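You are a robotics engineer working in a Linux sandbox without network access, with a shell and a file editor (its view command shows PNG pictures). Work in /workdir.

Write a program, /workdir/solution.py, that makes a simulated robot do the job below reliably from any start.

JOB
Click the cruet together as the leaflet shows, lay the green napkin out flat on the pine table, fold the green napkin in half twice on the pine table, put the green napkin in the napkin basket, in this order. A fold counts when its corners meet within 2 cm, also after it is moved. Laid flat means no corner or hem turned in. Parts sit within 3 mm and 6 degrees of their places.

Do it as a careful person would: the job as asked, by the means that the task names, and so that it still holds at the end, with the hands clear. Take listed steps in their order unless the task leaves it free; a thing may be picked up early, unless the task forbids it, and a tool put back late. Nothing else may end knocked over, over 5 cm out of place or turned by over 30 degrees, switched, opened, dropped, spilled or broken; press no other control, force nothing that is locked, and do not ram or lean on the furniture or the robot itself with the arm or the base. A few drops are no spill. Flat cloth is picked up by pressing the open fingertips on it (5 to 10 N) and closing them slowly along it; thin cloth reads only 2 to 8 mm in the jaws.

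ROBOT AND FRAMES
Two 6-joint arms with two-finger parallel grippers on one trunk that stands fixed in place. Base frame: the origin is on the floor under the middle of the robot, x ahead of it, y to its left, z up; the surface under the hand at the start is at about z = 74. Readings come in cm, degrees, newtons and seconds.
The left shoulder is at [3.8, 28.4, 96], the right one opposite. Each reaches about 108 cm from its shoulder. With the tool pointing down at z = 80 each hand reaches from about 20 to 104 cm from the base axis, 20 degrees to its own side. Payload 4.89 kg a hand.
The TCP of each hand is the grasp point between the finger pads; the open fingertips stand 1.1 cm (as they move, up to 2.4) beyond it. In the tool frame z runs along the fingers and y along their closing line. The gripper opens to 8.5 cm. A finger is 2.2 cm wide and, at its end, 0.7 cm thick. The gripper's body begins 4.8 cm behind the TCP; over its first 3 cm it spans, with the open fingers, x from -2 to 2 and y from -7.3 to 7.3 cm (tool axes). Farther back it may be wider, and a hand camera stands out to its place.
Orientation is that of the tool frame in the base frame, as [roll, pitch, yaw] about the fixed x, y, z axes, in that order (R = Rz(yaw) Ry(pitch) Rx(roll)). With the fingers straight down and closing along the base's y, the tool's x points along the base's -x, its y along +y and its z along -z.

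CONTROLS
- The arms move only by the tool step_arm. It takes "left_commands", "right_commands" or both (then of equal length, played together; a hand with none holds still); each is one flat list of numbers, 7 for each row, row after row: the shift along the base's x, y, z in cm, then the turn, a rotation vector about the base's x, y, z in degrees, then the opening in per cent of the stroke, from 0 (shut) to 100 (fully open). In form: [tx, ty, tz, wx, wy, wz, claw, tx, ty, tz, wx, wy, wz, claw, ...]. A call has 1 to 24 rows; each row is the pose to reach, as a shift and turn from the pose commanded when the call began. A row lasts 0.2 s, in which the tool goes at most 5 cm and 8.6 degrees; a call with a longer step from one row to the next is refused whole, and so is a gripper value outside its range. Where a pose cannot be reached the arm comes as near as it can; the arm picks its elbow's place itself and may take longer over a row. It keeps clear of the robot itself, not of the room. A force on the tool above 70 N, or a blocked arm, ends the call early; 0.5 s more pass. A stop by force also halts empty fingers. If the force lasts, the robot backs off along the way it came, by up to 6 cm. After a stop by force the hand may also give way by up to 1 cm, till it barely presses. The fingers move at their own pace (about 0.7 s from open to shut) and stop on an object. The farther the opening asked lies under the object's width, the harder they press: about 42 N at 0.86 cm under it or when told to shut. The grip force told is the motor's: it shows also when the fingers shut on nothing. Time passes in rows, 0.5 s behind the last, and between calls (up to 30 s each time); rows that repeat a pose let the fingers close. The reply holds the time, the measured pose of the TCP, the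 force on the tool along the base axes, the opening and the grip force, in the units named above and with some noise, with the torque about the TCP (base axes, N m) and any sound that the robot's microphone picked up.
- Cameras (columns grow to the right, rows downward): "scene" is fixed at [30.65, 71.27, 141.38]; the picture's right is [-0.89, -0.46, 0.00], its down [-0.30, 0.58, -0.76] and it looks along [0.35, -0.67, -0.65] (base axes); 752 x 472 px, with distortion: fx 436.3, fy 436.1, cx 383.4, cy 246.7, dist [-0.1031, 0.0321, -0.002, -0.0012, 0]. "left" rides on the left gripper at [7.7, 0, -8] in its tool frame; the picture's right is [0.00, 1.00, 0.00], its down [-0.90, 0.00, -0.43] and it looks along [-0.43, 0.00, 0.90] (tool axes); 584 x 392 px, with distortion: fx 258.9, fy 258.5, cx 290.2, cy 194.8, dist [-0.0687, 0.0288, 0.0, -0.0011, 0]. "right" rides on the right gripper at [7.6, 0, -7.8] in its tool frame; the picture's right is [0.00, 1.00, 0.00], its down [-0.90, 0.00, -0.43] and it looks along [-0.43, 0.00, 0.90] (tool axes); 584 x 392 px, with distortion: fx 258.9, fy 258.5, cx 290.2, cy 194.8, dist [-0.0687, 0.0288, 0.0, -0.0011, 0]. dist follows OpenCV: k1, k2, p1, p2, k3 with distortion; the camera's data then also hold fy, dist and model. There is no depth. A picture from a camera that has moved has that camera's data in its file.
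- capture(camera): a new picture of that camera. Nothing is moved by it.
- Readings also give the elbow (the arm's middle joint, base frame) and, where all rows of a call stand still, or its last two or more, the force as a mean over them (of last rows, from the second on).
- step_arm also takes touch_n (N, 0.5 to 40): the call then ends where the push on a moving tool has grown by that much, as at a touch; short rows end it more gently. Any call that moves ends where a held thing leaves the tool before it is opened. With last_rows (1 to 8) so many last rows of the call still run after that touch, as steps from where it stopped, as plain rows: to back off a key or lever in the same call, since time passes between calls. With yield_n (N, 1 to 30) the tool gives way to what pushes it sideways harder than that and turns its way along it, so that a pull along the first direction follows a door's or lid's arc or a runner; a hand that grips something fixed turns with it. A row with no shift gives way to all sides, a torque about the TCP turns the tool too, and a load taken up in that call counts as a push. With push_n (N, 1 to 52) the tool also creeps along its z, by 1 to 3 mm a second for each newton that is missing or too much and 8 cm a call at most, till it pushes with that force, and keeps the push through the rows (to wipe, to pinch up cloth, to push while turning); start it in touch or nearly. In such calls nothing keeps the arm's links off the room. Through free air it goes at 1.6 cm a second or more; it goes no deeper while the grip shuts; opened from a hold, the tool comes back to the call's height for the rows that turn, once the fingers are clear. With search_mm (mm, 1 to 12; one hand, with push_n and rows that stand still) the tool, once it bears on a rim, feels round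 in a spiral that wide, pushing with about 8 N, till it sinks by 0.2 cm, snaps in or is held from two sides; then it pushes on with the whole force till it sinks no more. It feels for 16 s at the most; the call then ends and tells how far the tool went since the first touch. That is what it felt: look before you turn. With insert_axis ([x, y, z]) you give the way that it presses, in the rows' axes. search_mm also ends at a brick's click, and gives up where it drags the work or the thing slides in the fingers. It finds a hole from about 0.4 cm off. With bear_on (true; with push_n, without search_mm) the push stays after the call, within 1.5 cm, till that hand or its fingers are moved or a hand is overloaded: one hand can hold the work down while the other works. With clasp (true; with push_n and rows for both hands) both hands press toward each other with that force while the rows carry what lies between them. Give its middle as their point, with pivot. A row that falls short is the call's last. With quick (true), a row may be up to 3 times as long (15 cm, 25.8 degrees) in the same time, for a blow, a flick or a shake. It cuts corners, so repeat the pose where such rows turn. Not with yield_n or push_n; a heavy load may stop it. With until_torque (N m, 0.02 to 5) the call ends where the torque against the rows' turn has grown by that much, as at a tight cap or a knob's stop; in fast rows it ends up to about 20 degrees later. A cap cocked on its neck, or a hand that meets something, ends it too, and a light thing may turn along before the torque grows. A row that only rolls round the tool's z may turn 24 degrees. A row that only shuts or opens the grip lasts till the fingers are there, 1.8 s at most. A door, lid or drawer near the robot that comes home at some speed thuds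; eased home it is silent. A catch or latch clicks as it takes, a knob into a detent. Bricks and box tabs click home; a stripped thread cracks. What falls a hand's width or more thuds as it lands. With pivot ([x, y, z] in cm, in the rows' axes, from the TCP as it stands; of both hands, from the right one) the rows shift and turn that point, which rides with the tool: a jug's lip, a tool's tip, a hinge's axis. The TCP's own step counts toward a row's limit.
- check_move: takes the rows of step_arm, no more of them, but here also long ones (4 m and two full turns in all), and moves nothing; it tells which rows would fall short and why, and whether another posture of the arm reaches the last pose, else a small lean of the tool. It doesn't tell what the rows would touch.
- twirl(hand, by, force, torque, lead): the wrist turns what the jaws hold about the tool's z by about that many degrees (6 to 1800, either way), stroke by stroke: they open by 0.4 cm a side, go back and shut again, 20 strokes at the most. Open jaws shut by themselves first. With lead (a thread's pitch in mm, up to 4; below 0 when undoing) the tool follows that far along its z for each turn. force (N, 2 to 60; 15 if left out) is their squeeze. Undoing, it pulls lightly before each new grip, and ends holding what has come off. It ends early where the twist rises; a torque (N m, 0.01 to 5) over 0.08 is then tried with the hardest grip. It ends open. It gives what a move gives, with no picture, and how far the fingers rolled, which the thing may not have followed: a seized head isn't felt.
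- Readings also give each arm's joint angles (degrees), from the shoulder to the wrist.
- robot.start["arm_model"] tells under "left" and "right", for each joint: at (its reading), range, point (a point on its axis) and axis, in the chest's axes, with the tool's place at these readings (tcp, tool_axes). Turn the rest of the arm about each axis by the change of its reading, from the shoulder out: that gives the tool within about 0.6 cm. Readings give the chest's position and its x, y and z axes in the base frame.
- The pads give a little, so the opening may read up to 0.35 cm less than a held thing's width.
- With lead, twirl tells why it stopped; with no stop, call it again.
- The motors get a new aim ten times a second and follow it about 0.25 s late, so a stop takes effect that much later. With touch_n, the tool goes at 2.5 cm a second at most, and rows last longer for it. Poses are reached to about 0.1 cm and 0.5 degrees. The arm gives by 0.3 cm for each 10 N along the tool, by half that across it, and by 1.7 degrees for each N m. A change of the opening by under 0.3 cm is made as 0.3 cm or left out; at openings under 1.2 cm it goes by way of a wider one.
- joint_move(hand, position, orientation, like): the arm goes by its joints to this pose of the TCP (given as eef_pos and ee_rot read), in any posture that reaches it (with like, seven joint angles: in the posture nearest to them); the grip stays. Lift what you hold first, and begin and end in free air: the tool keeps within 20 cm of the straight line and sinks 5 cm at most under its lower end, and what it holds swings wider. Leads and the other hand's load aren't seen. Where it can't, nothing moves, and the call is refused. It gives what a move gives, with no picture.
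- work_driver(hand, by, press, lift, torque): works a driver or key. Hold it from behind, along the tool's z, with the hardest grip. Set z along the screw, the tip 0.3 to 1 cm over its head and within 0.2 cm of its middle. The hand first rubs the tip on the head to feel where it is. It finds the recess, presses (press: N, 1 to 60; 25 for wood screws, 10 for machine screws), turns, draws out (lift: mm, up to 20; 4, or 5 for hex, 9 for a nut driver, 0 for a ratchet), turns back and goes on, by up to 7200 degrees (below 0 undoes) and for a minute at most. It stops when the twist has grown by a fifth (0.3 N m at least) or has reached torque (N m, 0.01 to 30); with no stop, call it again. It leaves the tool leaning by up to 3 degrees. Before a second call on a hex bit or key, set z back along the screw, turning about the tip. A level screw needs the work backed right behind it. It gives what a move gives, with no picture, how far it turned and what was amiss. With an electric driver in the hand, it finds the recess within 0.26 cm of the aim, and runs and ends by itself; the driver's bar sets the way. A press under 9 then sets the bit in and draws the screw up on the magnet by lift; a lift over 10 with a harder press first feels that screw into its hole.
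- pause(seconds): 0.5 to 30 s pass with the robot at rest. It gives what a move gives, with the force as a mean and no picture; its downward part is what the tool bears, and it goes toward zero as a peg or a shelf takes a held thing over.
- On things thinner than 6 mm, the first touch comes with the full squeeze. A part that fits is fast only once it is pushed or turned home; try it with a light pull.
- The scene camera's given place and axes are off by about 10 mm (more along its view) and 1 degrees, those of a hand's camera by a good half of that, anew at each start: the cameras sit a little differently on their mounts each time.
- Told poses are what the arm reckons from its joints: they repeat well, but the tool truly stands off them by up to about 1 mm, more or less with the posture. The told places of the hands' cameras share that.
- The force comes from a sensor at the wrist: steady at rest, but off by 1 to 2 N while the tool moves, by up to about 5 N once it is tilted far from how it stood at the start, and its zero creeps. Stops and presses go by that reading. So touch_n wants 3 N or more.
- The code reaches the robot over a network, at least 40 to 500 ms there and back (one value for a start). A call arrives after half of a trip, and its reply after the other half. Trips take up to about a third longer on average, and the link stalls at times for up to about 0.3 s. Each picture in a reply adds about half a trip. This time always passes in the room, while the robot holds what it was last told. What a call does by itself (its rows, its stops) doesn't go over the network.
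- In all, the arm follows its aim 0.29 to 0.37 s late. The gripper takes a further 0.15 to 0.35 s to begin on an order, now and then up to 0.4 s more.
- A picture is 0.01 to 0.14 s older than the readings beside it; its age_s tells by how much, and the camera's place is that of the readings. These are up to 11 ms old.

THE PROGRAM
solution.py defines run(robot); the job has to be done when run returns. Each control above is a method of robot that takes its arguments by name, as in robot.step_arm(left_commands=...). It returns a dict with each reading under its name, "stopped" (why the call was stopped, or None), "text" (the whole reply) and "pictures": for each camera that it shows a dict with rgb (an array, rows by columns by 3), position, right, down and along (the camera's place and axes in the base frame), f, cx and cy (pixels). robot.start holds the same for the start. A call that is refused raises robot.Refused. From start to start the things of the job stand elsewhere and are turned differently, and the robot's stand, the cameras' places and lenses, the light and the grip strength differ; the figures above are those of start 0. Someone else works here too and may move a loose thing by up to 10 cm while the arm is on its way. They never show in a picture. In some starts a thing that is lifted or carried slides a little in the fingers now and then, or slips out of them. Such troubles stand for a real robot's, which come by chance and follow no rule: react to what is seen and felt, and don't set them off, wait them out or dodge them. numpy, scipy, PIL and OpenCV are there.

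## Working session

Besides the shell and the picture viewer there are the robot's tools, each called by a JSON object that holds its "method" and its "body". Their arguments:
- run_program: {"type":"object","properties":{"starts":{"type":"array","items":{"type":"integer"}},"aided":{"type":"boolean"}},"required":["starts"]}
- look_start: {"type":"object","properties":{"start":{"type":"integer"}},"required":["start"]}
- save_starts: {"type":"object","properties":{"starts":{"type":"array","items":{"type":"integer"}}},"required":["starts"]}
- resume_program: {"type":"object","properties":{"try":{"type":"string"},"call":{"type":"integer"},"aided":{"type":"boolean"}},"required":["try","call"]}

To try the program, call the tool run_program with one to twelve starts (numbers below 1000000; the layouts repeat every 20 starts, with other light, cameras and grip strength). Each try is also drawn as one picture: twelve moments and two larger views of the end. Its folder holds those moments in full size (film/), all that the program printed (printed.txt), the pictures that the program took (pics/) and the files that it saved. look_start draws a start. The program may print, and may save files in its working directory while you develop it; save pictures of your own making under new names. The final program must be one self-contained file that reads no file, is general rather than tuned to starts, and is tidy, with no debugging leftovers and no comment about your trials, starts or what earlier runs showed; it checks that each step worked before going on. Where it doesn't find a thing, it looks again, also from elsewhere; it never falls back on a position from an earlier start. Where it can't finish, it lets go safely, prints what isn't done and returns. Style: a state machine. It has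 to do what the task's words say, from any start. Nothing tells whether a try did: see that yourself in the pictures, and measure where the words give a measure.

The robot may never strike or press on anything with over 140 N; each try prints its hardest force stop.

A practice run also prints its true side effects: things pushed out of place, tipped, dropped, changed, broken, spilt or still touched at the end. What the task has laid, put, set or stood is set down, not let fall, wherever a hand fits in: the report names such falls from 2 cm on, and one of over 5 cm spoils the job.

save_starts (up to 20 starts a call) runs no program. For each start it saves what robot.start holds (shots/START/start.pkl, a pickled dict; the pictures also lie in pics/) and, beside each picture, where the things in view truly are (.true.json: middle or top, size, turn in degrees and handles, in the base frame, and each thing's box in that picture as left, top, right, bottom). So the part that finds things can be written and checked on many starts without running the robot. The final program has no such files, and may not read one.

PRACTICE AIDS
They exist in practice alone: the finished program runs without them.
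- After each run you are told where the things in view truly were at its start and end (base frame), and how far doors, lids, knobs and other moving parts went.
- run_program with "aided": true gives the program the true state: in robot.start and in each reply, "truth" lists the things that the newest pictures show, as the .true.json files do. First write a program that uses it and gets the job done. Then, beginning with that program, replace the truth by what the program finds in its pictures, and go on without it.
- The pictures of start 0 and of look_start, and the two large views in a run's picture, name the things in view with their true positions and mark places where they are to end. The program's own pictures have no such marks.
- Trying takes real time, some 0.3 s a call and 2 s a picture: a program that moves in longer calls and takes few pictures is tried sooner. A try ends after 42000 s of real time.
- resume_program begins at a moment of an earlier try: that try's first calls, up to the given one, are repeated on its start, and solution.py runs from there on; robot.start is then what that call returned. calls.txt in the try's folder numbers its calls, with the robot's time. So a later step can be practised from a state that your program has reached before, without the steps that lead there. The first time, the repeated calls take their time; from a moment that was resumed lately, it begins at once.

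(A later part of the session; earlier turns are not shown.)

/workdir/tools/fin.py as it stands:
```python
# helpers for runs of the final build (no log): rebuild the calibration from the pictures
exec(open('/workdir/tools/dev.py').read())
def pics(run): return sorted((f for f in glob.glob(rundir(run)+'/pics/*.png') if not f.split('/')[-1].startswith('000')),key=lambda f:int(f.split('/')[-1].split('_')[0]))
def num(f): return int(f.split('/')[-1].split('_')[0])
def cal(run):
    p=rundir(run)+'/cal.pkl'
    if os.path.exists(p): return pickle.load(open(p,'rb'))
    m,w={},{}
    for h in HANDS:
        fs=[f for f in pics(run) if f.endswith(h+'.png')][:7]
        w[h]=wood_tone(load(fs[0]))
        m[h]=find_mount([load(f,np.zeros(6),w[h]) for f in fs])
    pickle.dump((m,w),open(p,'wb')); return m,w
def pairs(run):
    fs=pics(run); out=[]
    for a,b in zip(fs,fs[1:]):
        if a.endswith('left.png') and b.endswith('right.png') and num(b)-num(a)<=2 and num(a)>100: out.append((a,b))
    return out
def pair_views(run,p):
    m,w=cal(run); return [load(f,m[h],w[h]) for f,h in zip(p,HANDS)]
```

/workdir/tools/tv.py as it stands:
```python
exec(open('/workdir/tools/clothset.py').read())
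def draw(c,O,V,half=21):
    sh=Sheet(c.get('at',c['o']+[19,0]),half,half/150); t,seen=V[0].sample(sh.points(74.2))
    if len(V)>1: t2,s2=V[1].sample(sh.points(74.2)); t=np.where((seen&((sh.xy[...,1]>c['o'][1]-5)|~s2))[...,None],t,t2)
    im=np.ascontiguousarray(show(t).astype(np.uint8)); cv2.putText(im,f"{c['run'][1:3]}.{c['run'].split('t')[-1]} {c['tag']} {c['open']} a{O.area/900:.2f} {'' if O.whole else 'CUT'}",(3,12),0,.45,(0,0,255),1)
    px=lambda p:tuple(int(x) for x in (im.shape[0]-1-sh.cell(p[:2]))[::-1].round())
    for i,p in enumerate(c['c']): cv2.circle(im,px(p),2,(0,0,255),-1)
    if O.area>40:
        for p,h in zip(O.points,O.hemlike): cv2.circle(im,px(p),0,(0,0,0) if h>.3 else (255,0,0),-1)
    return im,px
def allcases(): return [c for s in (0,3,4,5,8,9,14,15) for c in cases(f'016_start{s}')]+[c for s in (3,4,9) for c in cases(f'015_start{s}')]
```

View /workdir/runs/049_start154/film.png

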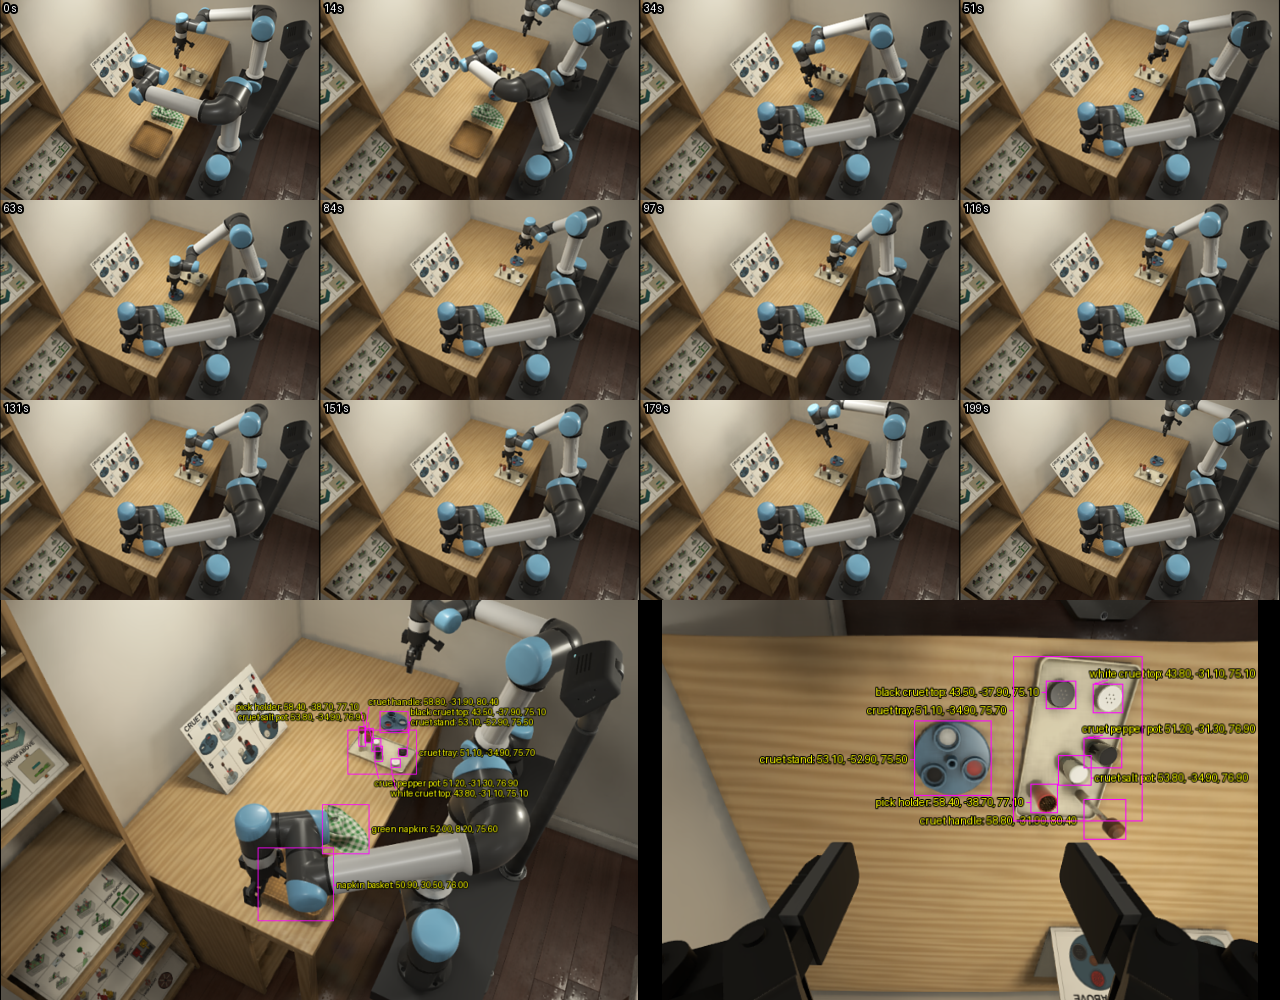

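```bash
cd /workdir && cmp solution.py /tmp/solution_049.py && echo same && wc -l solution.py && grep -n -i -E "DEV|truth|open\(|pickle|start [0-9]|trial" solution.py | head; ls runs | grep 049; cat /tmp/seq.py; for s in 152 153 154 155 156 157 158 159 162 165 166 170; do echo "== $s"; cat runs/049_start$s/printed.txt | tail -8; done
```

```text
same
1844 solution.py
049_start152
049_start153
049_start154
049_start155
049_start156
049_start157
049_start158
049_start159
049_start162
049_start165
049_start166
049_start170
exec(open('/workdir/tools/fin.py').read())
run=sys.argv[1]; a,b=int(sys.argv[2]),int(sys.argv[3])
e=edge_of(run); ims=[]
for p in pairs(run)[a:b]:
    vs=pair_views(run,p)
    patch=green_patch(vs,Sheet((e+23,-8),50,0.4),e)
    if not len(patch): continue
    O=Outline(vs,patch.mean(0),e)
    sh=Sheet(patch.mean(0),21,0.125)
    im=np.ascontiguousarray(topview(vs[1],sh,74.2,None))
    fl=O.flaws() if O.area>40 else None
    for q in fl or []:
        c=sh.cell(q); n=im.shape[0]-1; cv2.circle(im,(int(n-c[1]),int(n-c[0])),12,(255,0,0),1)
    cv2.putText(im,f"{num(p[0])} a{O.area/900:.2f} {'-' if fl is None else len(fl)}",(3,14),0,0.5,(255,255,255),1)
    ims.append(im)
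sheet(ims,6,s=0.9)
== 152
All done.
== 153
All done.
== 154
Stopped: seating the salt pot failed 6 times
Not done: click the cruet together; lay the napkin flat; fold it once; fold it again; put it in the basket
== 155
All done.
== 156
All done.
== 157
All done.
== 158
All done.
== 159
All done.
== 162
All done.
== 165
All done.
== 166
All done.
== 170
All done.
```

```bash
cd /workdir && cat src/40_cruet.py && cat src/90_main.py
```

```text
# ---------------------------------------------------------------- putting the cruet together

class Cruet:
    """Finds the stand and the parts and seats them with the right hand."""

    HAND = 'right'

    def __init__(self, rig, edge, tray, stand):
        self.rig, self.edge, self.tray = rig, edge, tray
        self.sockets = {'centre': stand}
        self.seated = []
        self.places = {}
        self.held = None

    def filled(self):
        return {part.socket: part for part in self.seated}

    def foot(self, place):
        return TABLE + 0.4 * bool(self.tray.gap(place) < 0)

    def posts(self, but=None):
        """All that stands in the hand's way."""
        loose = [(place, part.width / 2, self.foot(place) + part.height)
                 for part, place in self.places.items() if part is not but]
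        seated = [(self.sockets[part.socket], part.width / 2, part.rest + part.height)
                  for part in self.seated if but is None or part.socket != but.socket or self.held is None]
        return loose + seated + self.tray.posts()

    def roomy_yaw(self, pos, opening, posts):
        return max(range(-90, 91, 10), key=lambda yaw: min(clearance(pos, yaw, opening, posts), 1.5) - abs(yaw) / 250)

    def see_stand(self):
        """Measure the stand from two sides; returns the pictures."""
        for distance in (24, 24, 40, 24, 46, 24):
            near = self.sockets['centre']
            views = [self.rig.view(self.HAND, at(near, RING), distance + 4 * (HANDLE in self.seated), yaw, pitch)
                     for yaw, pitch in ((0, 22), (-30, -8))]
            centre = find_disc(views, self.edge, near, distance - 8)
            if centre is not None:
                self.sockets = find_sockets(views, centre, self.filled())
                if norm(centre - near) < 4 and distance < 30:
                    return views
        raise Trouble('the cruet stand is not to be found')

    def see_parts(self, wide=False):
        """Find the loose parts that stand upright on or around the tray."""
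        near = self.tray.centre
        views = [self.rig.view(self.HAND, at(near, TABLE + 2), 42 if wide else 32, yaw, pitch)
                 for yaw, pitch in (((30, 25), (-30, 10), (0, -5)) if wide else ((0, 20), (45, -5), (-45, -5)))]
        self.tray = find_box(views, TRAY, self.edge, near, 14) or self.tray
        stand = find_disc(views, self.edge, self.sockets['centre'], 12)
        stand = self.sockets['centre'] if stand is None else stand

        def allowed(xy):
            return (np.linalg.norm(xy - stand, axis=-1) > STAND_RADIUS + 0.8) & in_reach(xy, self.edge)

        self.places = {}
        for part in PARTS:
            if part not in self.seated:
                place, score = find_part(views, part, TABLE + 0.3, near, 32 if wide else 22, allowed)
                log('part', part.name, place, score)  # DEV
                if score > 0.5:
                    self.places[part] = place

    def stand_route(self, obstacles):
        """A way for the stand over bare table to the tray's right, where it leaves room for the napkin."""
        start, tray = self.sockets['centre'], self.tray
        right = tray.centre[1] - np.abs(rectangle(tray.length, tray.width, tray.yaw)[0][:, 1]).max()
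        routes = []
        for depth, sway, spare in product(np.arange(18, 30, 2), (0, 3, 6, -3), (10.5, 13, 16)):
            goal = np.array([max(tray.centre[0] + 2, self.edge + 14), right - spare])
            back = tray.centre[0] + depth
            route = np.array([start, (back, start[1] + sway), (back, goal[1]), goal])
            track = np.vstack([np.linspace(a, b, 14) for a, b in zip(route, route[1:])])[2:]
            gap = min(tray.gap(track).min(), cKDTree(obstacles).query(track)[0].min()) - STAND_RADIUS
            routes.append((min(gap, 3.5) - 0.05 * (depth + abs(sway) + spare), route, track))
        return max(routes, key=lambda entry: entry[0])[1:]

    def stand_is_aside(self):
        return self.sockets['centre'][1] < self.tray.centre[1] - 10

    def carry_stand(self, obstacles):
        """Take the stand by the inner walls of two sockets and carry it just over the table."""
        rig, hand, posts = self.rig, self.HAND, self.posts()
        self.see_stand()
        centre = self.sockets['centre']
        route, track = self.stand_route(np.vstack([obstacles, *self.places.values()]))
        height = PLATE + 0.2 + tip(4.5)
        grips = []
        for a, b in combinations(('red', 'white', 'black'), 2):
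            offset = (self.sockets[a] + self.sockets[b]) / 2 - centre
            yaw = yaw_closing(self.sockets[a] - self.sockets[b])
            gap = min(clearance(at(point + offset, height), yaw, 5.4, posts) for point in track[::2])
            grips.append((min(gap, 2) - abs(yaw) / 100, offset, yaw))
        _, offset, yaw = max(grips, key=lambda grip: grip[0])
        rig.travel({hand: Pose(at(centre + offset, height + 7), down(yaw), WIDE)})
        now = find_disc([rig.look(hand)], self.edge, centre, 3)
        if now is None or norm(now - centre) > 0.45:
            return
        rig.go_exactly(hand, at(centre + offset, height + 2), opening=5.4)
        if not rig.go(hand, at(centre + offset, height), touch_n=4) or rig.pos(hand)[2] < height + 0.3:
            rig.go(hand, opening=0.0, hold=2)
            if 3.3 < rig.width(hand) < 4.7:
                rig.go(hand, at(centre + offset, height + 0.6), speed=3)
                rig.move({hand: [Pose(at(point + offset, height + 0.6)) for point in route[1:]]}, speed=14)
                self.sockets['centre'] = rig.pos(hand)[:2] - offset
                if rig.width(hand) > 3:
                    rig.go(hand, at(rig.aim[hand].pos, height - 0.1), touch_n=5)
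            if rig.width(hand) > 3:
                rig.go(hand, opening=5.4, hold=1)
        rig.shift(hand, 6 * UP)
        self.see_stand()

    def pick(self, part):
        """Take the part; False if it is not where it was seen or does not stay in the fingers."""
        rig, hand = self.rig, self.HAND
        place, opening = self.places[part], part.width + 1.4
        foot, posts = self.foot(place), self.posts(part)
        height = foot + part.hold + tip(part.width)
        yaw = self.roomy_yaw(at(place, height), opening, posts)
        hover = next(z for z in np.arange(foot + part.height + 6, TABLE + 30)
                     if clearance(at(place, z), yaw, WIDE, posts) > 1)
        rig.travel({hand: Pose(at(place, hover), down(yaw), WIDE)})
        view = rig.look(hand)
        place, score = find_part([view], part, foot, find_part([view], part, foot, place, 2.0)[0], 0.5)
        log('hover', part.name, place, score)  # DEV
        if score < 0.3 or norm(place - self.places[part]) > 1.2:
            return False
        rig.go(hand, opening=opening)
        rig.go_exactly(hand, at(place, foot + part.height + 0.5 + tip(opening)))
        if rig.go(hand, at(place, height), touch_n=4):
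            rig.shift(hand, 6 * UP)
            return False
        rig.go(hand, opening=0.0, hold=2)
        self.held = part
        if not self.holds():
            self.let_go(part)
            return False
        del self.places[part]
        return True

    def holds(self):
        return abs(self.rig.width(self.HAND) - self.held.width) < 0.45

    def let_go(self, part):
        self.rig.go(self.HAND, opening=part.width + 0.9, hold=1)
        self.rig.shift(self.HAND, (part.height - part.hold + 1) * UP, speed=10)
        self.held = None

    def bring(self, part):
        """Carry the part to just over its seat, looking once more whether the stand is still there.
        Returns whether the part is still in the fingers."""
        rig, hand = self.rig, self.HAND
        reach = part.hold + tip(part.width)
        for _ in range(6):
            seat, posts = self.sockets[part.socket], self.posts(part)
            yaw = self.roomy_yaw(at(seat, part.rest + reach), part.width + 0.9, posts)
            start = rig.aim[hand]
            spot = seat - 4 * down(yaw)[:2, 0]
            way = list(zip(np.linspace(start.pos[:2], spot, 12), np.linspace(yaw_of(start.rot), yaw, 12))) + [(seat, yaw)]
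            places, radius, top = (np.array(column) for column in zip(*posts))
            under = cKDTree([xy for xy, _ in way]).query(places)[0] < radius + part.width / 2 + 1.2
            low = max([*top[under], TUBE, part.rim]) + 0.9 + reach
            height = next(z for z in np.arange(max(low, start.pos[2]), TABLE + 40, 0.5)
                          if all(clearance(at(xy, z), turn, part.width, posts) > 0.9 for xy, turn in way))
            rig.go(hand, at(start.pos, height), speed=10)
            if self.holds():
                rig.go(hand, at(spot, height), down(yaw), speed=14, hold=1)
            if not self.holds():
                return False
            view = rig.look(hand)
            centre = find_disc([view], self.edge, self.sockets['centre'], 14)
            if centre is None or norm(centre - self.sockets['centre']) < 0.5:
                rig.go(hand, at(seat, height), speed=10)
                rig.go_exactly(hand, at(seat, part.rim + 0.5 + reach), speed=8)
                return self.holds()
            self.follow_stand(centre, height)
        raise Trouble('the cruet stand does not stay in its place')

    def follow_stand(self, centre, height):
        """Measure a stand that has been moved, with the part still in the hand."""
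        rig, hand, views = self.rig, self.HAND, []
        for yaw in (30, -30):
            rig.travel({hand: Pose(at(centre - 6 * down(yaw)[:2, 0], height + 4), down(yaw))}, above=height + 8)
            views.append(rig.look(hand))
        better = find_disc(views, self.edge, centre, 12)
        self.sockets = find_sockets(views, centre if better is None else better, self.filled())

    def seat(self, part):
        """Lower the part and push it home. Returns whether it is as deep as its seat, and whether it was heard to snap in."""
        rig, hand = self.rig, self.HAND
        reach = part.hold + tip(part.width)
        bottom = at(rig.aim[hand].pos, part.rest + reach - 1.0)
        heard = ''
        for options in (dict(pos=bottom, speed=1.5, touch_n=5),) * 3 + (dict(hold=5, push_n=14, search_mm=6),):
            rig.go(hand, **options)
            heard += rig.heard
            if rig.pos(hand)[2] - reach < part.rest + 0.5 or rig.force(hand)[2] > 12:
                break
        if 'snap' not in heard:
            rig.go(hand, hold=5, push_n=17 if part.snaps else 10)
            heard += rig.heard
        deep = abs(rig.pos(hand)[2] - reach - part.rest) < 0.6
        rig.shift(hand, 0.25 * UP)
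        return deep, 'snap' in heard

    def draw_back(self, part):
        """Raise a part that has missed its seat, and measure the stand again."""
        height = part.rim + part.hold + 9
        self.rig.go(self.HAND, at(self.rig.aim[self.HAND].pos, height), speed=8)
        self.follow_stand(self.sockets['centre'], height)

    def press(self, part, place):
        """Press on the part with the fingertips. Returns whether it snapped in or is down as far as it goes."""
        rig, hand = self.rig, self.HAND
        top = part.rest + part.height + tip(0)
        rig.travel({hand: Pose(at(place, top + 1.5), None, 0.0)}, hold=4)
        rig.go(hand, at(place, top - 0.5), speed=1.5, touch_n=5)
        snapped = 'snap' in rig.heard
        for force in (28, 40, 52):
            if not snapped and rig.pos(hand)[2] < top + 0.55:
                rig.go(hand, hold=7, push_n=force)
                snapped = 'snap' in rig.heard
        home = snapped or (rig.force(hand)[2] > 45 and abs(rig.pos(hand)[2] - top) < 0.4)
        rig.shift(hand, 4 * UP, speed=10)
        return home

    def sits(self, part):
        """Whether the part is seen upright in its seat."""
        self.seated.append(part)
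        views = self.see_stand()
        self.seated.pop()
        seat = self.sockets[part.socket]
        place, score = find_part(views, part, part.rest, seat, 0.8)
        log('sits', part.name, place - seat, score)  # DEV
        return score > 0.3 and norm(place - seat) < 0.35


# ---------------------------------------------------------------- the job

class Job:
    """The state machine: each state does one step, checks it and returns the next state."""

    def __init__(self, robot):
        self.rig = Rig(robot)
        self.done, self.handlings, self.snapped = 0, 0, False
        self.areas, self.flaws, self.smoothed = [], None, False
        self.tries = Counter()

    def attempt(self, what, limit):
        self.tries[what] += 1
        if self.tries[what] > limit:
            raise Trouble(f'{what} failed {limit} times')

    def survey(self):
        self.attempt('finding the things', 4)
        rig, turn = self.rig, self.tries['finding the things'] - 1
        ahead, spread = ((60, 26), (54, 20), (66, 32), (50, 34))[turn]
        rig.travel({h: within_reach(h, camera_pose([ahead, spread * SIDE[h] - 12, TABLE], 46, 0, 25.5 - 5 * turn))
                    ._replace(opening=WIDE) for h in HANDS})
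        self.views = {}
        for hand in HANDS:
            rig.wood[hand] = np.zeros(3)
            view = rig.look(hand)
            rig.wood[hand] = wood_tone(view)
            view.tone -= np.float32(rig.wood[hand])
            self.views[hand] = [view]
        views, sheet = [views[0] for views in self.views.values()], Sheet((65, -10), 60, 0.4)
        edge = find_table_edge(views)
        self.patch = [] if edge is None else green_patch(views, sheet, edge + 1)
        return self.calibrate if len(self.patch) * sheet.step ** 2 > 40 else self.survey

    def calibrate(self):
        rig, target = self.rig, at(self.patch.mean(0), TABLE + 1)
        for hand, other in (HANDS, HANDS[::-1]):
            if rig.mount[hand].any():
                self.views[hand][0].remount(rig.mount[hand])
                continue
            rig.park(other)
            for yaw, pitch, distance, aside in ((0, 25, 30, 16), (60, 25, 28, -10), (60, -5, 28, 0),
                                                (0, 25, 28, -16), (-60, 25, 28, 10), (-60, -5, 28, 0)):
                self.views[hand].append(rig.view(hand, target + aside * down(yaw)[:, 1], distance, yaw, pitch))
            mount = find_mount(self.views[hand])
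            if mount is None:
                return self.survey
            rig.mount[hand] = mount
        __import__('pickle').dump((rig.mount, rig.wood), open('cal.pkl', 'wb'))  # DEV
        return self.find_things

    def find_things(self):
        views = [views[0] for views in self.views.values()]
        self.edge = find_table_edge(views)
        if self.edge is None:
            return self.survey
        middle = (self.edge + 25, -10)
        self.basket, tray = (find_box(views, box, self.edge, middle, 55) for box in (BASKET, TRAY))
        stand = find_disc(views, self.edge, middle, 55)
        if self.basket is None or tray is None or stand is None:
            return self.survey
        self.rig.park('left')
        self.cruet = Cruet(self.rig, self.edge, tray, stand)
        self.cruet.see_parts()
        return self.make_room

    def make_room(self):
        """The stand is set up beside the tray, so that the napkin can be spread without touching it."""
        if self.cruet.stand_is_aside():
            if SKIP: return self.begin_napkin  # DEV
            return self.fetch_part
        self.attempt('moving the stand', 6)
        self.cruet.carry_stand(self.patch)
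        return self.make_room

    def fetch_part(self):
        cruet = self.cruet
        self.part = part = PARTS[len(cruet.seated)]
        self.attempt(f'seating the {part.name}', 6)
        if part not in cruet.places:
            cruet.see_parts(wide=self.tries[f'seating the {part.name}'] > 2)
        if part not in cruet.places:
            return self.check_part
        if cruet.pick(part):
            self.handlings = 0
            return self.seat_part
        del cruet.places[part]
        return self.fetch_part

    def seat_part(self):
        cruet, part = self.cruet, self.part
        if not cruet.bring(part):
            cruet.let_go(part)
            return self.fetch_part
        self.handlings += 1
        deep, self.snapped = cruet.seat(part)
        if not (deep or self.snapped) and cruet.holds() and self.handlings < 2:
            cruet.draw_back(part)
            return self.seat_part
        place = self.rig.pos(cruet.HAND)[:2]
        cruet.let_go(part)
        if part.snaps and not self.snapped:
            self.snapped = cruet.press(part, place)
        return self.check_part

    def check_part(self):
        cruet, part = self.cruet, self.part
        if not cruet.sits(part):
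            return self.fetch_part
        if part.snaps and not self.snapped:
            self.attempt(f'pressing the {part.name} home', 2)
            self.snapped = cruet.press(part, cruet.sockets[part.socket])
            return self.check_part
        cruet.seated.append(part)
        self.snapped = False
        if len(cruet.seated) < len(PARTS):
            return self.fetch_part
        return self.begin_napkin

    def begin_napkin(self):
        self.done = 1
        self.napkin = Napkin(self.rig, self.edge, self.basket, self.cruet.tray)
        self.napkin.see()
        return self.check_flat

    def check_flat(self):
        napkin = self.napkin
        self.flaws = napkin.outline.flaws() if napkin.in_lane() else None
        flat = self.flaws is not None and not self.flaws
        self.done = 2 if flat else 1
        if flat:
            return self.fold_once
        return self.smooth if self.flaws and not self.smoothed else self.lay_out

    def smooth(self):
        self.napkin.smooth(self.flaws)
        self.smoothed = True
        self.napkin.see()
        return self.check_flat

    def lay_out(self):
        self.attempt('laying the napkin flat', 36)
        napkin = self.napkin
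        self.areas.append(napkin.outline.area / SIZE ** 2)
        areas, self.smoothed = self.areas, False
        stuck = any(len(areas) > lays and max(areas[-lays:]) < min(least, max(areas[:-lays]) + 0.03)
                    for lays, least in ((3, 0.65), (6, 1.0)))
        grips = napkin.hem_grips(self.flaws or ()) if napkin.in_lane() and not stuck else None
        if grips is None:
            return self.shake_out
        napkin.lay_out(*grips)
        napkin.see()
        return self.check_flat

    def shake_out(self):
        self.attempt('shaking the napkin out', 12)
        self.napkin.shake_out(0 if self.done > 2 else self.tries['shaking the napkin out'] % 4)
        self.done, self.areas = 1, []
        self.napkin.see()
        return self.check_flat

    def fold_once(self):
        self.attempt('folding the napkin', 8)
        self.napkin.fold_once()
        outline = self.napkin.see_folded()
        if outline.area > 0.6 * SIZE ** 2:
            self.napkin.see()
            return self.check_flat
        self.done, self.handlings = 3, 0
        return self.check_overhang

    def check_overhang(self):
        """All layers of the folded napkin can be taken only where they stand out over the table's edge."""
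        napkin = self.napkin
        overhang = napkin.overhang()
        log('OVERHANG', overhang)  # DEV
        self.handlings += 1
        folded = napkin.outline.is_folded(FLAT if self.done == 3 else FLAT / 2)
        if napkin.spoilt or napkin.misses > 1 or not folded or overhang.max() > 3.5 or self.handlings > 8:
            return self.shake_out
        if self.done == 3:
            return self.fold_again if overhang.min() > 1.0 else self.shake_out
        return self.stow if overhang.min() > (1.7 if napkin.misses else 1.25) else self.push_to_edge

    def push_to_edge(self):
        self.attempt('pushing the napkin to the edge', 16)
        self.napkin.push_to_edge()
        return self.check_overhang

    def fold_again(self):
        self.attempt('folding the napkin again', 12)
        self.napkin.fold_again()
        if self.napkin.see_folded().area < 0.33 * SIZE ** 2:
            self.done = 4
        return self.check_overhang

    def stow(self):
        self.attempt('putting the napkin in the basket', 8)
        napkin = self.napkin
        if not napkin.stow():
            napkin.see_folded()
            return self.check_overhang
        if napkin.lies_in_basket():
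            napkin.press_crease()
        return self.check_basket

    def check_basket(self):
        if not (self.napkin.lies_in_basket() and self.napkin.outline.is_folded(FLAT / 2, BASKET_FLOOR)):
            return self.shake_out
        self.done = 5
        return None


STEPS = ('click the cruet together', 'lay the napkin flat', 'fold it once', 'fold it again', 'put it in the basket')


SKIP, CAP = 0, 2500  # DEV
def run(robot):
    job = Job(robot)
    state = job.survey
    try:
        while state:
            log('STATE', state.__name__, job.rig.reply['time'], robot._n)  # DEV
            if job.rig.reply['time'] > CAP and job.done < 2: break  # DEV
            state = state()
    except Exception as trouble:
        log(__import__('traceback').format_exc())  # DEV
        print('Stopped:', trouble)
        job.rig.set_down()
    job.rig.park(*HANDS)
    left = STEPS[job.done:]
    print('Not done: ' + '; '.join(left) if left else 'All done.')
```

```bash
cd /workdir && ls runs/049_start155 runs/049_start155/film; cat runs/049_start154/calls.txt | tail -90 | cut -c1-260; cat src/10_rig.py; sed -n 1,200p src/00_head.py
```

```text
runs/049_start155:
calls.txt
film
film.png
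pics
printed.txt
solution.py

runs/049_start155/film:
00_0s.png
01_38s.png
02_92s.png
03_133s.png
04_211s.png
05_294s.png
06_457s.png
07_632s.png
08_781s.png
09_915s.png
10_1125s.png
11_1299s.png
40 60.5 s step_arm
41 60.5 s capture
42 62.1 s step_arm
43 63.2 s step_arm
44 64.7 s step_arm
45 66.6 s step_arm
46 67.6 s step_arm
47 73.1 s step_arm
48 75.2 s step_arm
49 76.6 s step_arm
50 78.3 s step_arm
51 79.5 s step_arm
52 81.8 s step_arm
53 81.8 s capture
54 84.4 s step_arm
55 84.4 s capture
56 88.1 s step_arm
57 88.2 s capture
58 90.4 s step_arm
59 92.0 s step_arm
60 93.1 s step_arm
61 94.9 s step_arm
62 97.0 s step_arm
63 98.8 s step_arm
64 99.9 s step_arm
65 102.4 s step_arm
66 102.5 s capture
67 105.0 s step_arm
68 105.0 s capture
69 108.4 s step_arm
70 108.5 s capture
71 113.2 s step_arm
72 113.3 s capture
73 115.5 s step_arm
74 117.0 s step_arm
75 118.3 s step_arm
76 119.4 s step_arm
77 121.3 s step_arm
78 121.4 s capture
79 123.9 s step_arm
80 124.0 s capture
81 126.1 s step_arm
82 126.2 s capture
83 130.9 s step_arm
84 131.0 s capture
85 133.3 s step_arm
86 134.8 s step_arm
87 135.9 s step_arm
88 137.2 s step_arm
89 138.3 s step_arm
90 140.2 s step_arm
91 140.3 s capture
92 142.8 s step_arm
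93 142.9 s capture
94 145.0 s step_arm
95 145.1 s capture
96 150.5 s step_arm
97 150.6 s capture
98 152.2 s step_arm
99 153.7 s step_arm
100 154.8 s step_arm
101 156.0 s step_arm
102 157.2 s step_arm
103 159.1 s step_arm
104 159.2 s capture
105 161.7 s step_arm
106 161.8 s capture
107 163.9 s step_arm
108 164.0 s capture
109 169.1 s step_arm
110 169.2 s capture
111 170.9 s step_arm
112 172.4 s step_arm
113 173.6 s step_arm
114 175.1 s step_arm
115 176.2 s step_arm
116 179.0 s step_arm
117 179.0 s capture
118 181.6 s step_arm
119 181.6 s capture
120 183.8 s step_arm
121 183.8 s capture
122 189.4 s step_arm
123 189.4 s capture
124 191.0 s step_arm
125 192.6 s step_arm
126 193.7 s step_arm
127 195.1 s step_arm
128 196.3 s step_arm
129 198.6 s step_arm
# ---------------------------------------------------------------- arms

Pose = namedtuple('Pose', 'pos rot opening', defaults=(None, None, None))
SHOULDER = {h: np.array([6.0, 42.0 * SIDE[h], 96.0]) for h in HANDS}
TOO_CLOSE = 'the hands would meet'


def down(yaw=0.0, pitch=0.0, lean=(0.0, 0.0)):
    """Fingers down. At yaw 0 they close along y with the camera toward the robot. A positive
    pitch swings them toward the camera's side; lean swings them toward the base's x and y."""
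    turn = Rotation.from_rotvec([lean[1], -lean[0], 0], degrees=True)
    return (turn * Rotation.from_euler('yz', [pitch, yaw], degrees=True)).as_matrix() @ np.diag([-1.0, 1, -1])


def yaw_of(rot):
    return wrap(bearing(rot[:2, 1]) - 90)


def yaw_closing(direction, near=0.0):
    """The yaw nearest to `near` at which the fingers close along the direction."""
    return near + wrap(bearing(direction) - 90 - near, 180)


def tip(opening):
    """How far the fingertips stand beyond the TCP; they swing on an arc as they close."""
    return float(np.sqrt(5.715 ** 2 - (opening / 2 - 0.6) ** 2) - 3.3)


def reach_margin(hand, pos, rot):
    """How much the arm has to spare before it is stretched out."""
    wrist = pos - 24.2 * rot[:, 2] - SHOULDER[hand]
    radial = np.sqrt(max(wrist[0] ** 2 + wrist[1] ** 2 - 12.7 ** 2, 1.0))
    outward = heading(bearing(wrist) + SIDE[hand] * np.degrees(np.arctan2(12.7, radial)))
    link = unit([-rot[2, 2], rot[:2, 2] @ outward])
    return 81.6 - norm(np.array([radial, wrist[2]]) - 10.0 * link)


def within_reach(hand, pose):
    """The pose, drawn toward the shoulder as far as the arm needs."""
    pos = np.array(pose.pos, float)
    while reach_margin(hand, pos, pose.rot) < 1.5:
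        pos += unit(SHOULDER[hand] - pos) * [1, 1, 0]
    return pose._replace(pos=pos)


def clearance(pos, yaw, opening, posts):
    """The least gap between a hand that points down and upright posts, given as (place, radius, top)."""
    half = opening / 2
    blocks = ((-1.1, 1.1, half + 0.8, -tip(opening)), (-1.4, 1.4, half + 2.2, 0.3),
              (-2.0, 2.0, max(half + 3.2, 6.3), 3.8), (-4.5, 4.5, 4.5, 6.5), (2.0, 10.5, 3.5, 5.0))
    if not posts:
        return np.inf
    places, radius, top = (np.array(column, float) for column in zip(*posts))
    x, y = ((places - pos[:2]) @ down(yaw)[:2, :2]).T
    return min(np.maximum(np.hypot(np.clip(x, back, front) - x, np.maximum(np.abs(y) - side, 0)) - radius,
                          pos[2] + low - top).min() for back, front, side, low in blocks)


def hand_gap(left, right):
    """The least gap between the two hands at these poses; each hand is taken as a cluster of balls."""
    clusters = []
    for pos, rot, opening in (left, right):
        half = opening / 2
        jaw = np.array([(0, half + 0.4, 1.0, 1.2), (0, half + 1.2, -1.5, 1.5),
                        (0, max(4.4, half + 1.2), -4.5, 2.0), (0, max(4.4, half + 1.2), -7.5, 2.0)])
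        body = [(0, 0, -9, 4.2), (0, 0, -14, 4.4), (0, 0, -19, 4.5), (0, 0, -24, 5.5), (8.3, 0, -9.3, 2.8), (5, 0, -11, 2)]
        balls = np.vstack([jaw, jaw * [1, -1, 1, 1], body])
        clusters.append((pos + balls[:, :3] @ rot.T, balls[:, 3]))
    (a, radii_a), (b, radii_b) = clusters
    return float((np.linalg.norm(a[:, None] - b, axis=-1) - radii_a[:, None] - radii_b).min())


class Rig:
    """Both arms, moved along absolute poses."""

    ROW = 0.2
    TRAVEL = TABLE + 18
    GIVE = 0.02

    def __init__(self, robot):
        self.robot = robot
        self.reply = robot.start
        if 'left_eef_pos' not in self.reply: self.reply = robot.pause(seconds=0.5)  # DEV
        self.aim = {h: Pose(*self.measured(h), 0.0 if self.grip(h) > 5 else self.width(h)) for h in HANDS}
        self.unsure = set()
        self.heard = ''
        self.mount = {h: np.zeros(6) for h in HANDS}
        self.wood = {h: np.zeros(3) for h in HANDS}
        self.note(robot.start)  # DEV

    def note(self, o):  # DEV
        t = o.get('truth') or []  # DEV
        TRUTH.update({x['name']: x for x in (t['things'] if isinstance(t, dict) else t)})  # DEV

    def measured(self, hand):
        rot = Rotation.from_euler('xyz', self.reply[hand + '_ee_rot'], degrees=True).as_matrix()
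        return np.array(self.reply[hand + '_eef_pos']), rot

    def pos(self, hand):
        return self.measured(hand)[0]

    def force(self, hand):
        return np.array(self.reply[hand + '_ft_force'])

    def width(self, hand):
        return self.reply[hand + '_gripper_width']

    def grip(self, hand):
        return self.reply[hand + '_grasp_force']

    def move(self, paths, speed=20.0, hold=0, jaw_speed=None, **options):
        """Lead the hands together through their lists of poses; a field left out stays as it is.
        Returns None, or why the move ended early."""
        rows = self._rows(paths, speed, jaw_speed)
        rows = rows or [{h: self.aim[h] for h in paths}]
        rows += [rows[-1]] * hold
        self.heard = ''
        gaps = [hand_gap(*(row.get(h, self.aim[h]) for h in HANDS)) for row in [self.aim] + rows]
        if min(gaps) < min(0, gaps[0] - 0.1):
            log('TOO CLOSE', min(gaps), [p.pos for p in rows[-1].values()])  # DEV
            return TOO_CLOSE
        for first in range(0, len(rows), 24):
            reason = self._play(rows[first:first + 24], options)
            if reason:
                return reason
        return None

    def go(self, hand, pos=None, rot=None, opening=None, **options):
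        return self.move({hand: [Pose(pos, rot, opening)]}, **options)

    def shift(self, hands, step, opening=None, **options):
        hands = [hands] if isinstance(hands, str) else hands
        return self.move({h: [Pose(self.aim[h].pos + step, None, opening)] for h in hands}, **options)

    def go_exactly(self, hand, pos, rot=None, opening=None, speed=15.0):
        """Move through free air and take out what error is left."""
        reason = self.go(hand, pos, rot, opening, speed=speed, hold=2)
        if not reason and norm(self.pos(hand) - pos) > 0.025:
            self.aim[hand] = self.aim[hand]._replace(pos=self.pos(hand))
            reason = self.go(hand, pos, hold=1)
        return reason

    def travel(self, goals, above=TRAVEL, **options):
        """Bring hands to their poses by way of a safe height, turning the wrist through its middle."""
        paths = {}
        for hand, goal in goals.items():
            now = self.aim[hand]
            rot = now.rot if goal.rot is None else goal.rot
            far = norm((goal.pos - now.pos)[:2]) > 2 or Rotation.from_matrix(rot @ now.rot.T).magnitude() > 0.1
            first, last = (at(pos, max(pos[2], above * far)) for pos in (now.pos, goal.pos))
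            half = Rotation.from_matrix([now.rot, rot]).mean().as_matrix()
            if abs(yaw_of(rot) - yaw_of(now.rot)) > 150:
                half = down((yaw_of(rot) + yaw_of(now.rot)) / 2)
            way = Pose(first, now.rot), Pose((first + last) / 2, half, goal.opening), Pose(last, rot)
            paths[hand] = [within_reach(hand, pose) if far else pose for pose in way] + [Pose(goal.pos)]
        return self.move(paths, speed=24.0, **{'hold': 1, **options})

    def park(self, *hands):
        goals = {h: Pose(np.array([48.0, 52.0 * SIDE[h], 106.0]), down(), WIDE) for h in hands}
        goals = {h: goal for h, goal in goals.items() if norm(goal.pos - self.aim[h].pos) > 1}
        if goals:
            self.travel(goals, hold=0)

    def arms_clash(self, *stages):
        """Whether an arm would meet the other one or the trunk on its way through these poses."""
        text = self.robot.check_move(**self._commands(stages))['text']
        log('CHECK', text[:200])  # DEV
        return 'would meet' in text

    def separate(self):
        apart = at(unit((self.aim['left'].pos - self.aim['right'].pos)[:2]), 0)
        for step, hand in product((6 * apart, at([0, 9], 0)), HANDS):
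            pose = self.aim[hand]
            self.move({hand: [within_reach(hand, pose._replace(pos=pose.pos + SIDE[hand] * step + 2 * UP))]})

    def set_down(self):
        """Lower whatever a hand still holds until it rests on something, and let go of it."""
        for hand in HANDS:
            if self.grip(hand) > 3.5 and self.width(hand) > 0.05:
                self.go(hand, at(self.aim[hand].pos, TABLE + 3), touch_n=5)
                self.go(hand, opening=min(self.width(hand) + 1.5, WIDE), hold=2)
                self.shift(hand, 12 * UP, speed=10)

    def view(self, hand, target, distance, yaw=0.0, pitch=25.5):
        """A picture of the target with the hand open and empty."""
        pose = within_reach(hand, camera_pose(target, distance, yaw, pitch))
        self.travel({hand: pose._replace(opening=WIDE)})
        return self.look(hand)

    def look(self, camera):
        reply = self.robot.capture(camera=camera)
        self.note(reply)  # DEV
        log('   pic', self.robot._n, camera)  # DEV
        return View(reply['pictures'][camera], self.mount[camera], self.wood[camera], self.width(camera),
                    holding=self.grip(camera) > 3)

    def _rows(self, paths, speed, jaw_speed):
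        rows, last = [], {h: self.aim[h] for h in paths}
        for poses in zip(*paths.values()):
            goal = {h: Pose(*(old if new is None else new for old, new in zip(last[h], pose)))
                    for h, pose in zip(paths, poses)}
            step = {h: np.asarray(goal[h].pos, float) - last[h].pos for h in paths}
            turn = {h: Rotation.from_matrix(goal[h].rot @ last[h].rot.T).as_rotvec(degrees=True) for h in paths}
            jaws = {h: goal[h].opening - last[h].opening for h in paths}
            count = max(max(norm(step[h]) / (speed * self.ROW), norm(turn[h]) / 8.0,
                            abs(jaws[h]) / (jaw_speed * self.ROW) if jaw_speed else 0.0) for h in paths)
            count = int(np.ceil(max(count, max(abs(change) for change in jaws.values()) > 0) - 1e-6))
            for share in np.arange(1, count + 1) / count:
                rows.append({h: Pose(last[h].pos + share * step[h],
                                     Rotation.from_rotvec(share * turn[h], degrees=True).as_matrix() @ last[h].rot,
                                     last[h].opening + jaws[h] * (share if jaw_speed else 1.0)) for h in paths})
            last = goal
        return rows

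    def _commands(self, rows):
        commands = {}
        for hand in rows[0]:
            flat, base = [], self.aim[hand]
            for pos, rot, opening in (row[hand] for row in rows):
                turn = Rotation.from_matrix(rot @ base.rot.T).as_rotvec(degrees=True)
                flat += [*(pos - base.pos), *turn, np.clip(100 * opening / WIDE, 0, 100)]
            commands[hand + '_commands'] = [float(x) for x in flat]
        return commands

    def _play(self, rows, options):
        self.reply = self.robot.step_arm(**self._commands(rows), **options)
        reason = self.reply['stopped']
        self.heard += ' '.join(line for line in self.reply['text'].split('\n') if line.startswith('heard'))
        for hand, goal in rows[-1].items():
            pos, rot = self.measured(hand)
            force = self.force(hand)
            loaded = norm(force) > 3
            yielded = pos - self.GIVE * force * loaded
            turned = np.degrees(Rotation.from_matrix(rot @ goal.rot.T).magnitude()) > 3
            short = norm(yielded - goal.pos) > 1.2 or turned
            if self.reply['stopped'] or short or 'push_n' in options:
                goal = Pose(yielded, rot if turned else goal.rot, goal.opening)
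                self.unsure.add(hand)
                if short and not reason and 'push_n' not in options:
                    reason = 'fell short'
            elif hand in self.unsure and not loaded:
                goal = goal._replace(pos=pos)
                self.unsure.discard(hand)
            self.aim[hand] = goal
        o = self.reply; extra = [l[:160] for l in o['text'].split('\n') if not l.startswith(('left', 'right', 'chest', 'time', 'stopped', 'stops so'))]  # DEV
        log(f"#{self.robot._n} t={o['time']}", *[f"{h[0]} {o[h+'_eef_pos']} F{o[h+'_ft_force']} w{o[h+'_gripper_width']} g{o[h+'_grasp_force']}" for h in rows[0]], ' '.join(options), (reason or '')[:75], extra or '')  # DEV
        return reason


"""Click the cruet together, lay the napkin flat, fold it twice and put it in the basket.

Lengths are in cm, angles in degrees and forces in N, all in the robot's base frame.
"""
from collections import Counter, namedtuple
from itertools import combinations, permutations, product

import cv2
import numpy as np
from scipy import ndimage
from scipy.optimize import least_squares
from scipy.spatial import cKDTree
from scipy.spatial.transform import Rotation

LOG = open('log.txt', 'w')  # DEV
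def log(*a): print(*[np.round(x, 2).tolist() if isinstance(x, (np.ndarray, float)) else x for x in a], file=LOG, flush=True)  # DEV
TRUTH = {}  # DEV

TABLE = 74.0
HANDS = ('left', 'right')
SIDE = {'left': 1, 'right': -1}
WIDE = 8.5
UP = np.array([0.0, 0.0, 1.0])


class Trouble(Exception):
    """A step cannot be finished."""


def unit(v):
    v = np.asarray(v, float)
    return v / max(np.linalg.norm(v), 1e-9)


def norm(v):
    return float(np.linalg.norm(v))


def heading(degrees):
    return np.array([np.cos(np.radians(degrees)), np.sin(np.radians(degrees))])


def bearing(v):
    return float(np.degrees(np.arctan2(v[1], v[0])))


def across(v):
    """The plane vector v, turned a quarter to the left."""
    return np.array([-v[1], v[0]])


def at(xy, z):
    return np.array([xy[0], xy[1], z], float)


def wrap(degrees, period=360):
    return (degrees + period / 2) % period - period / 2
```

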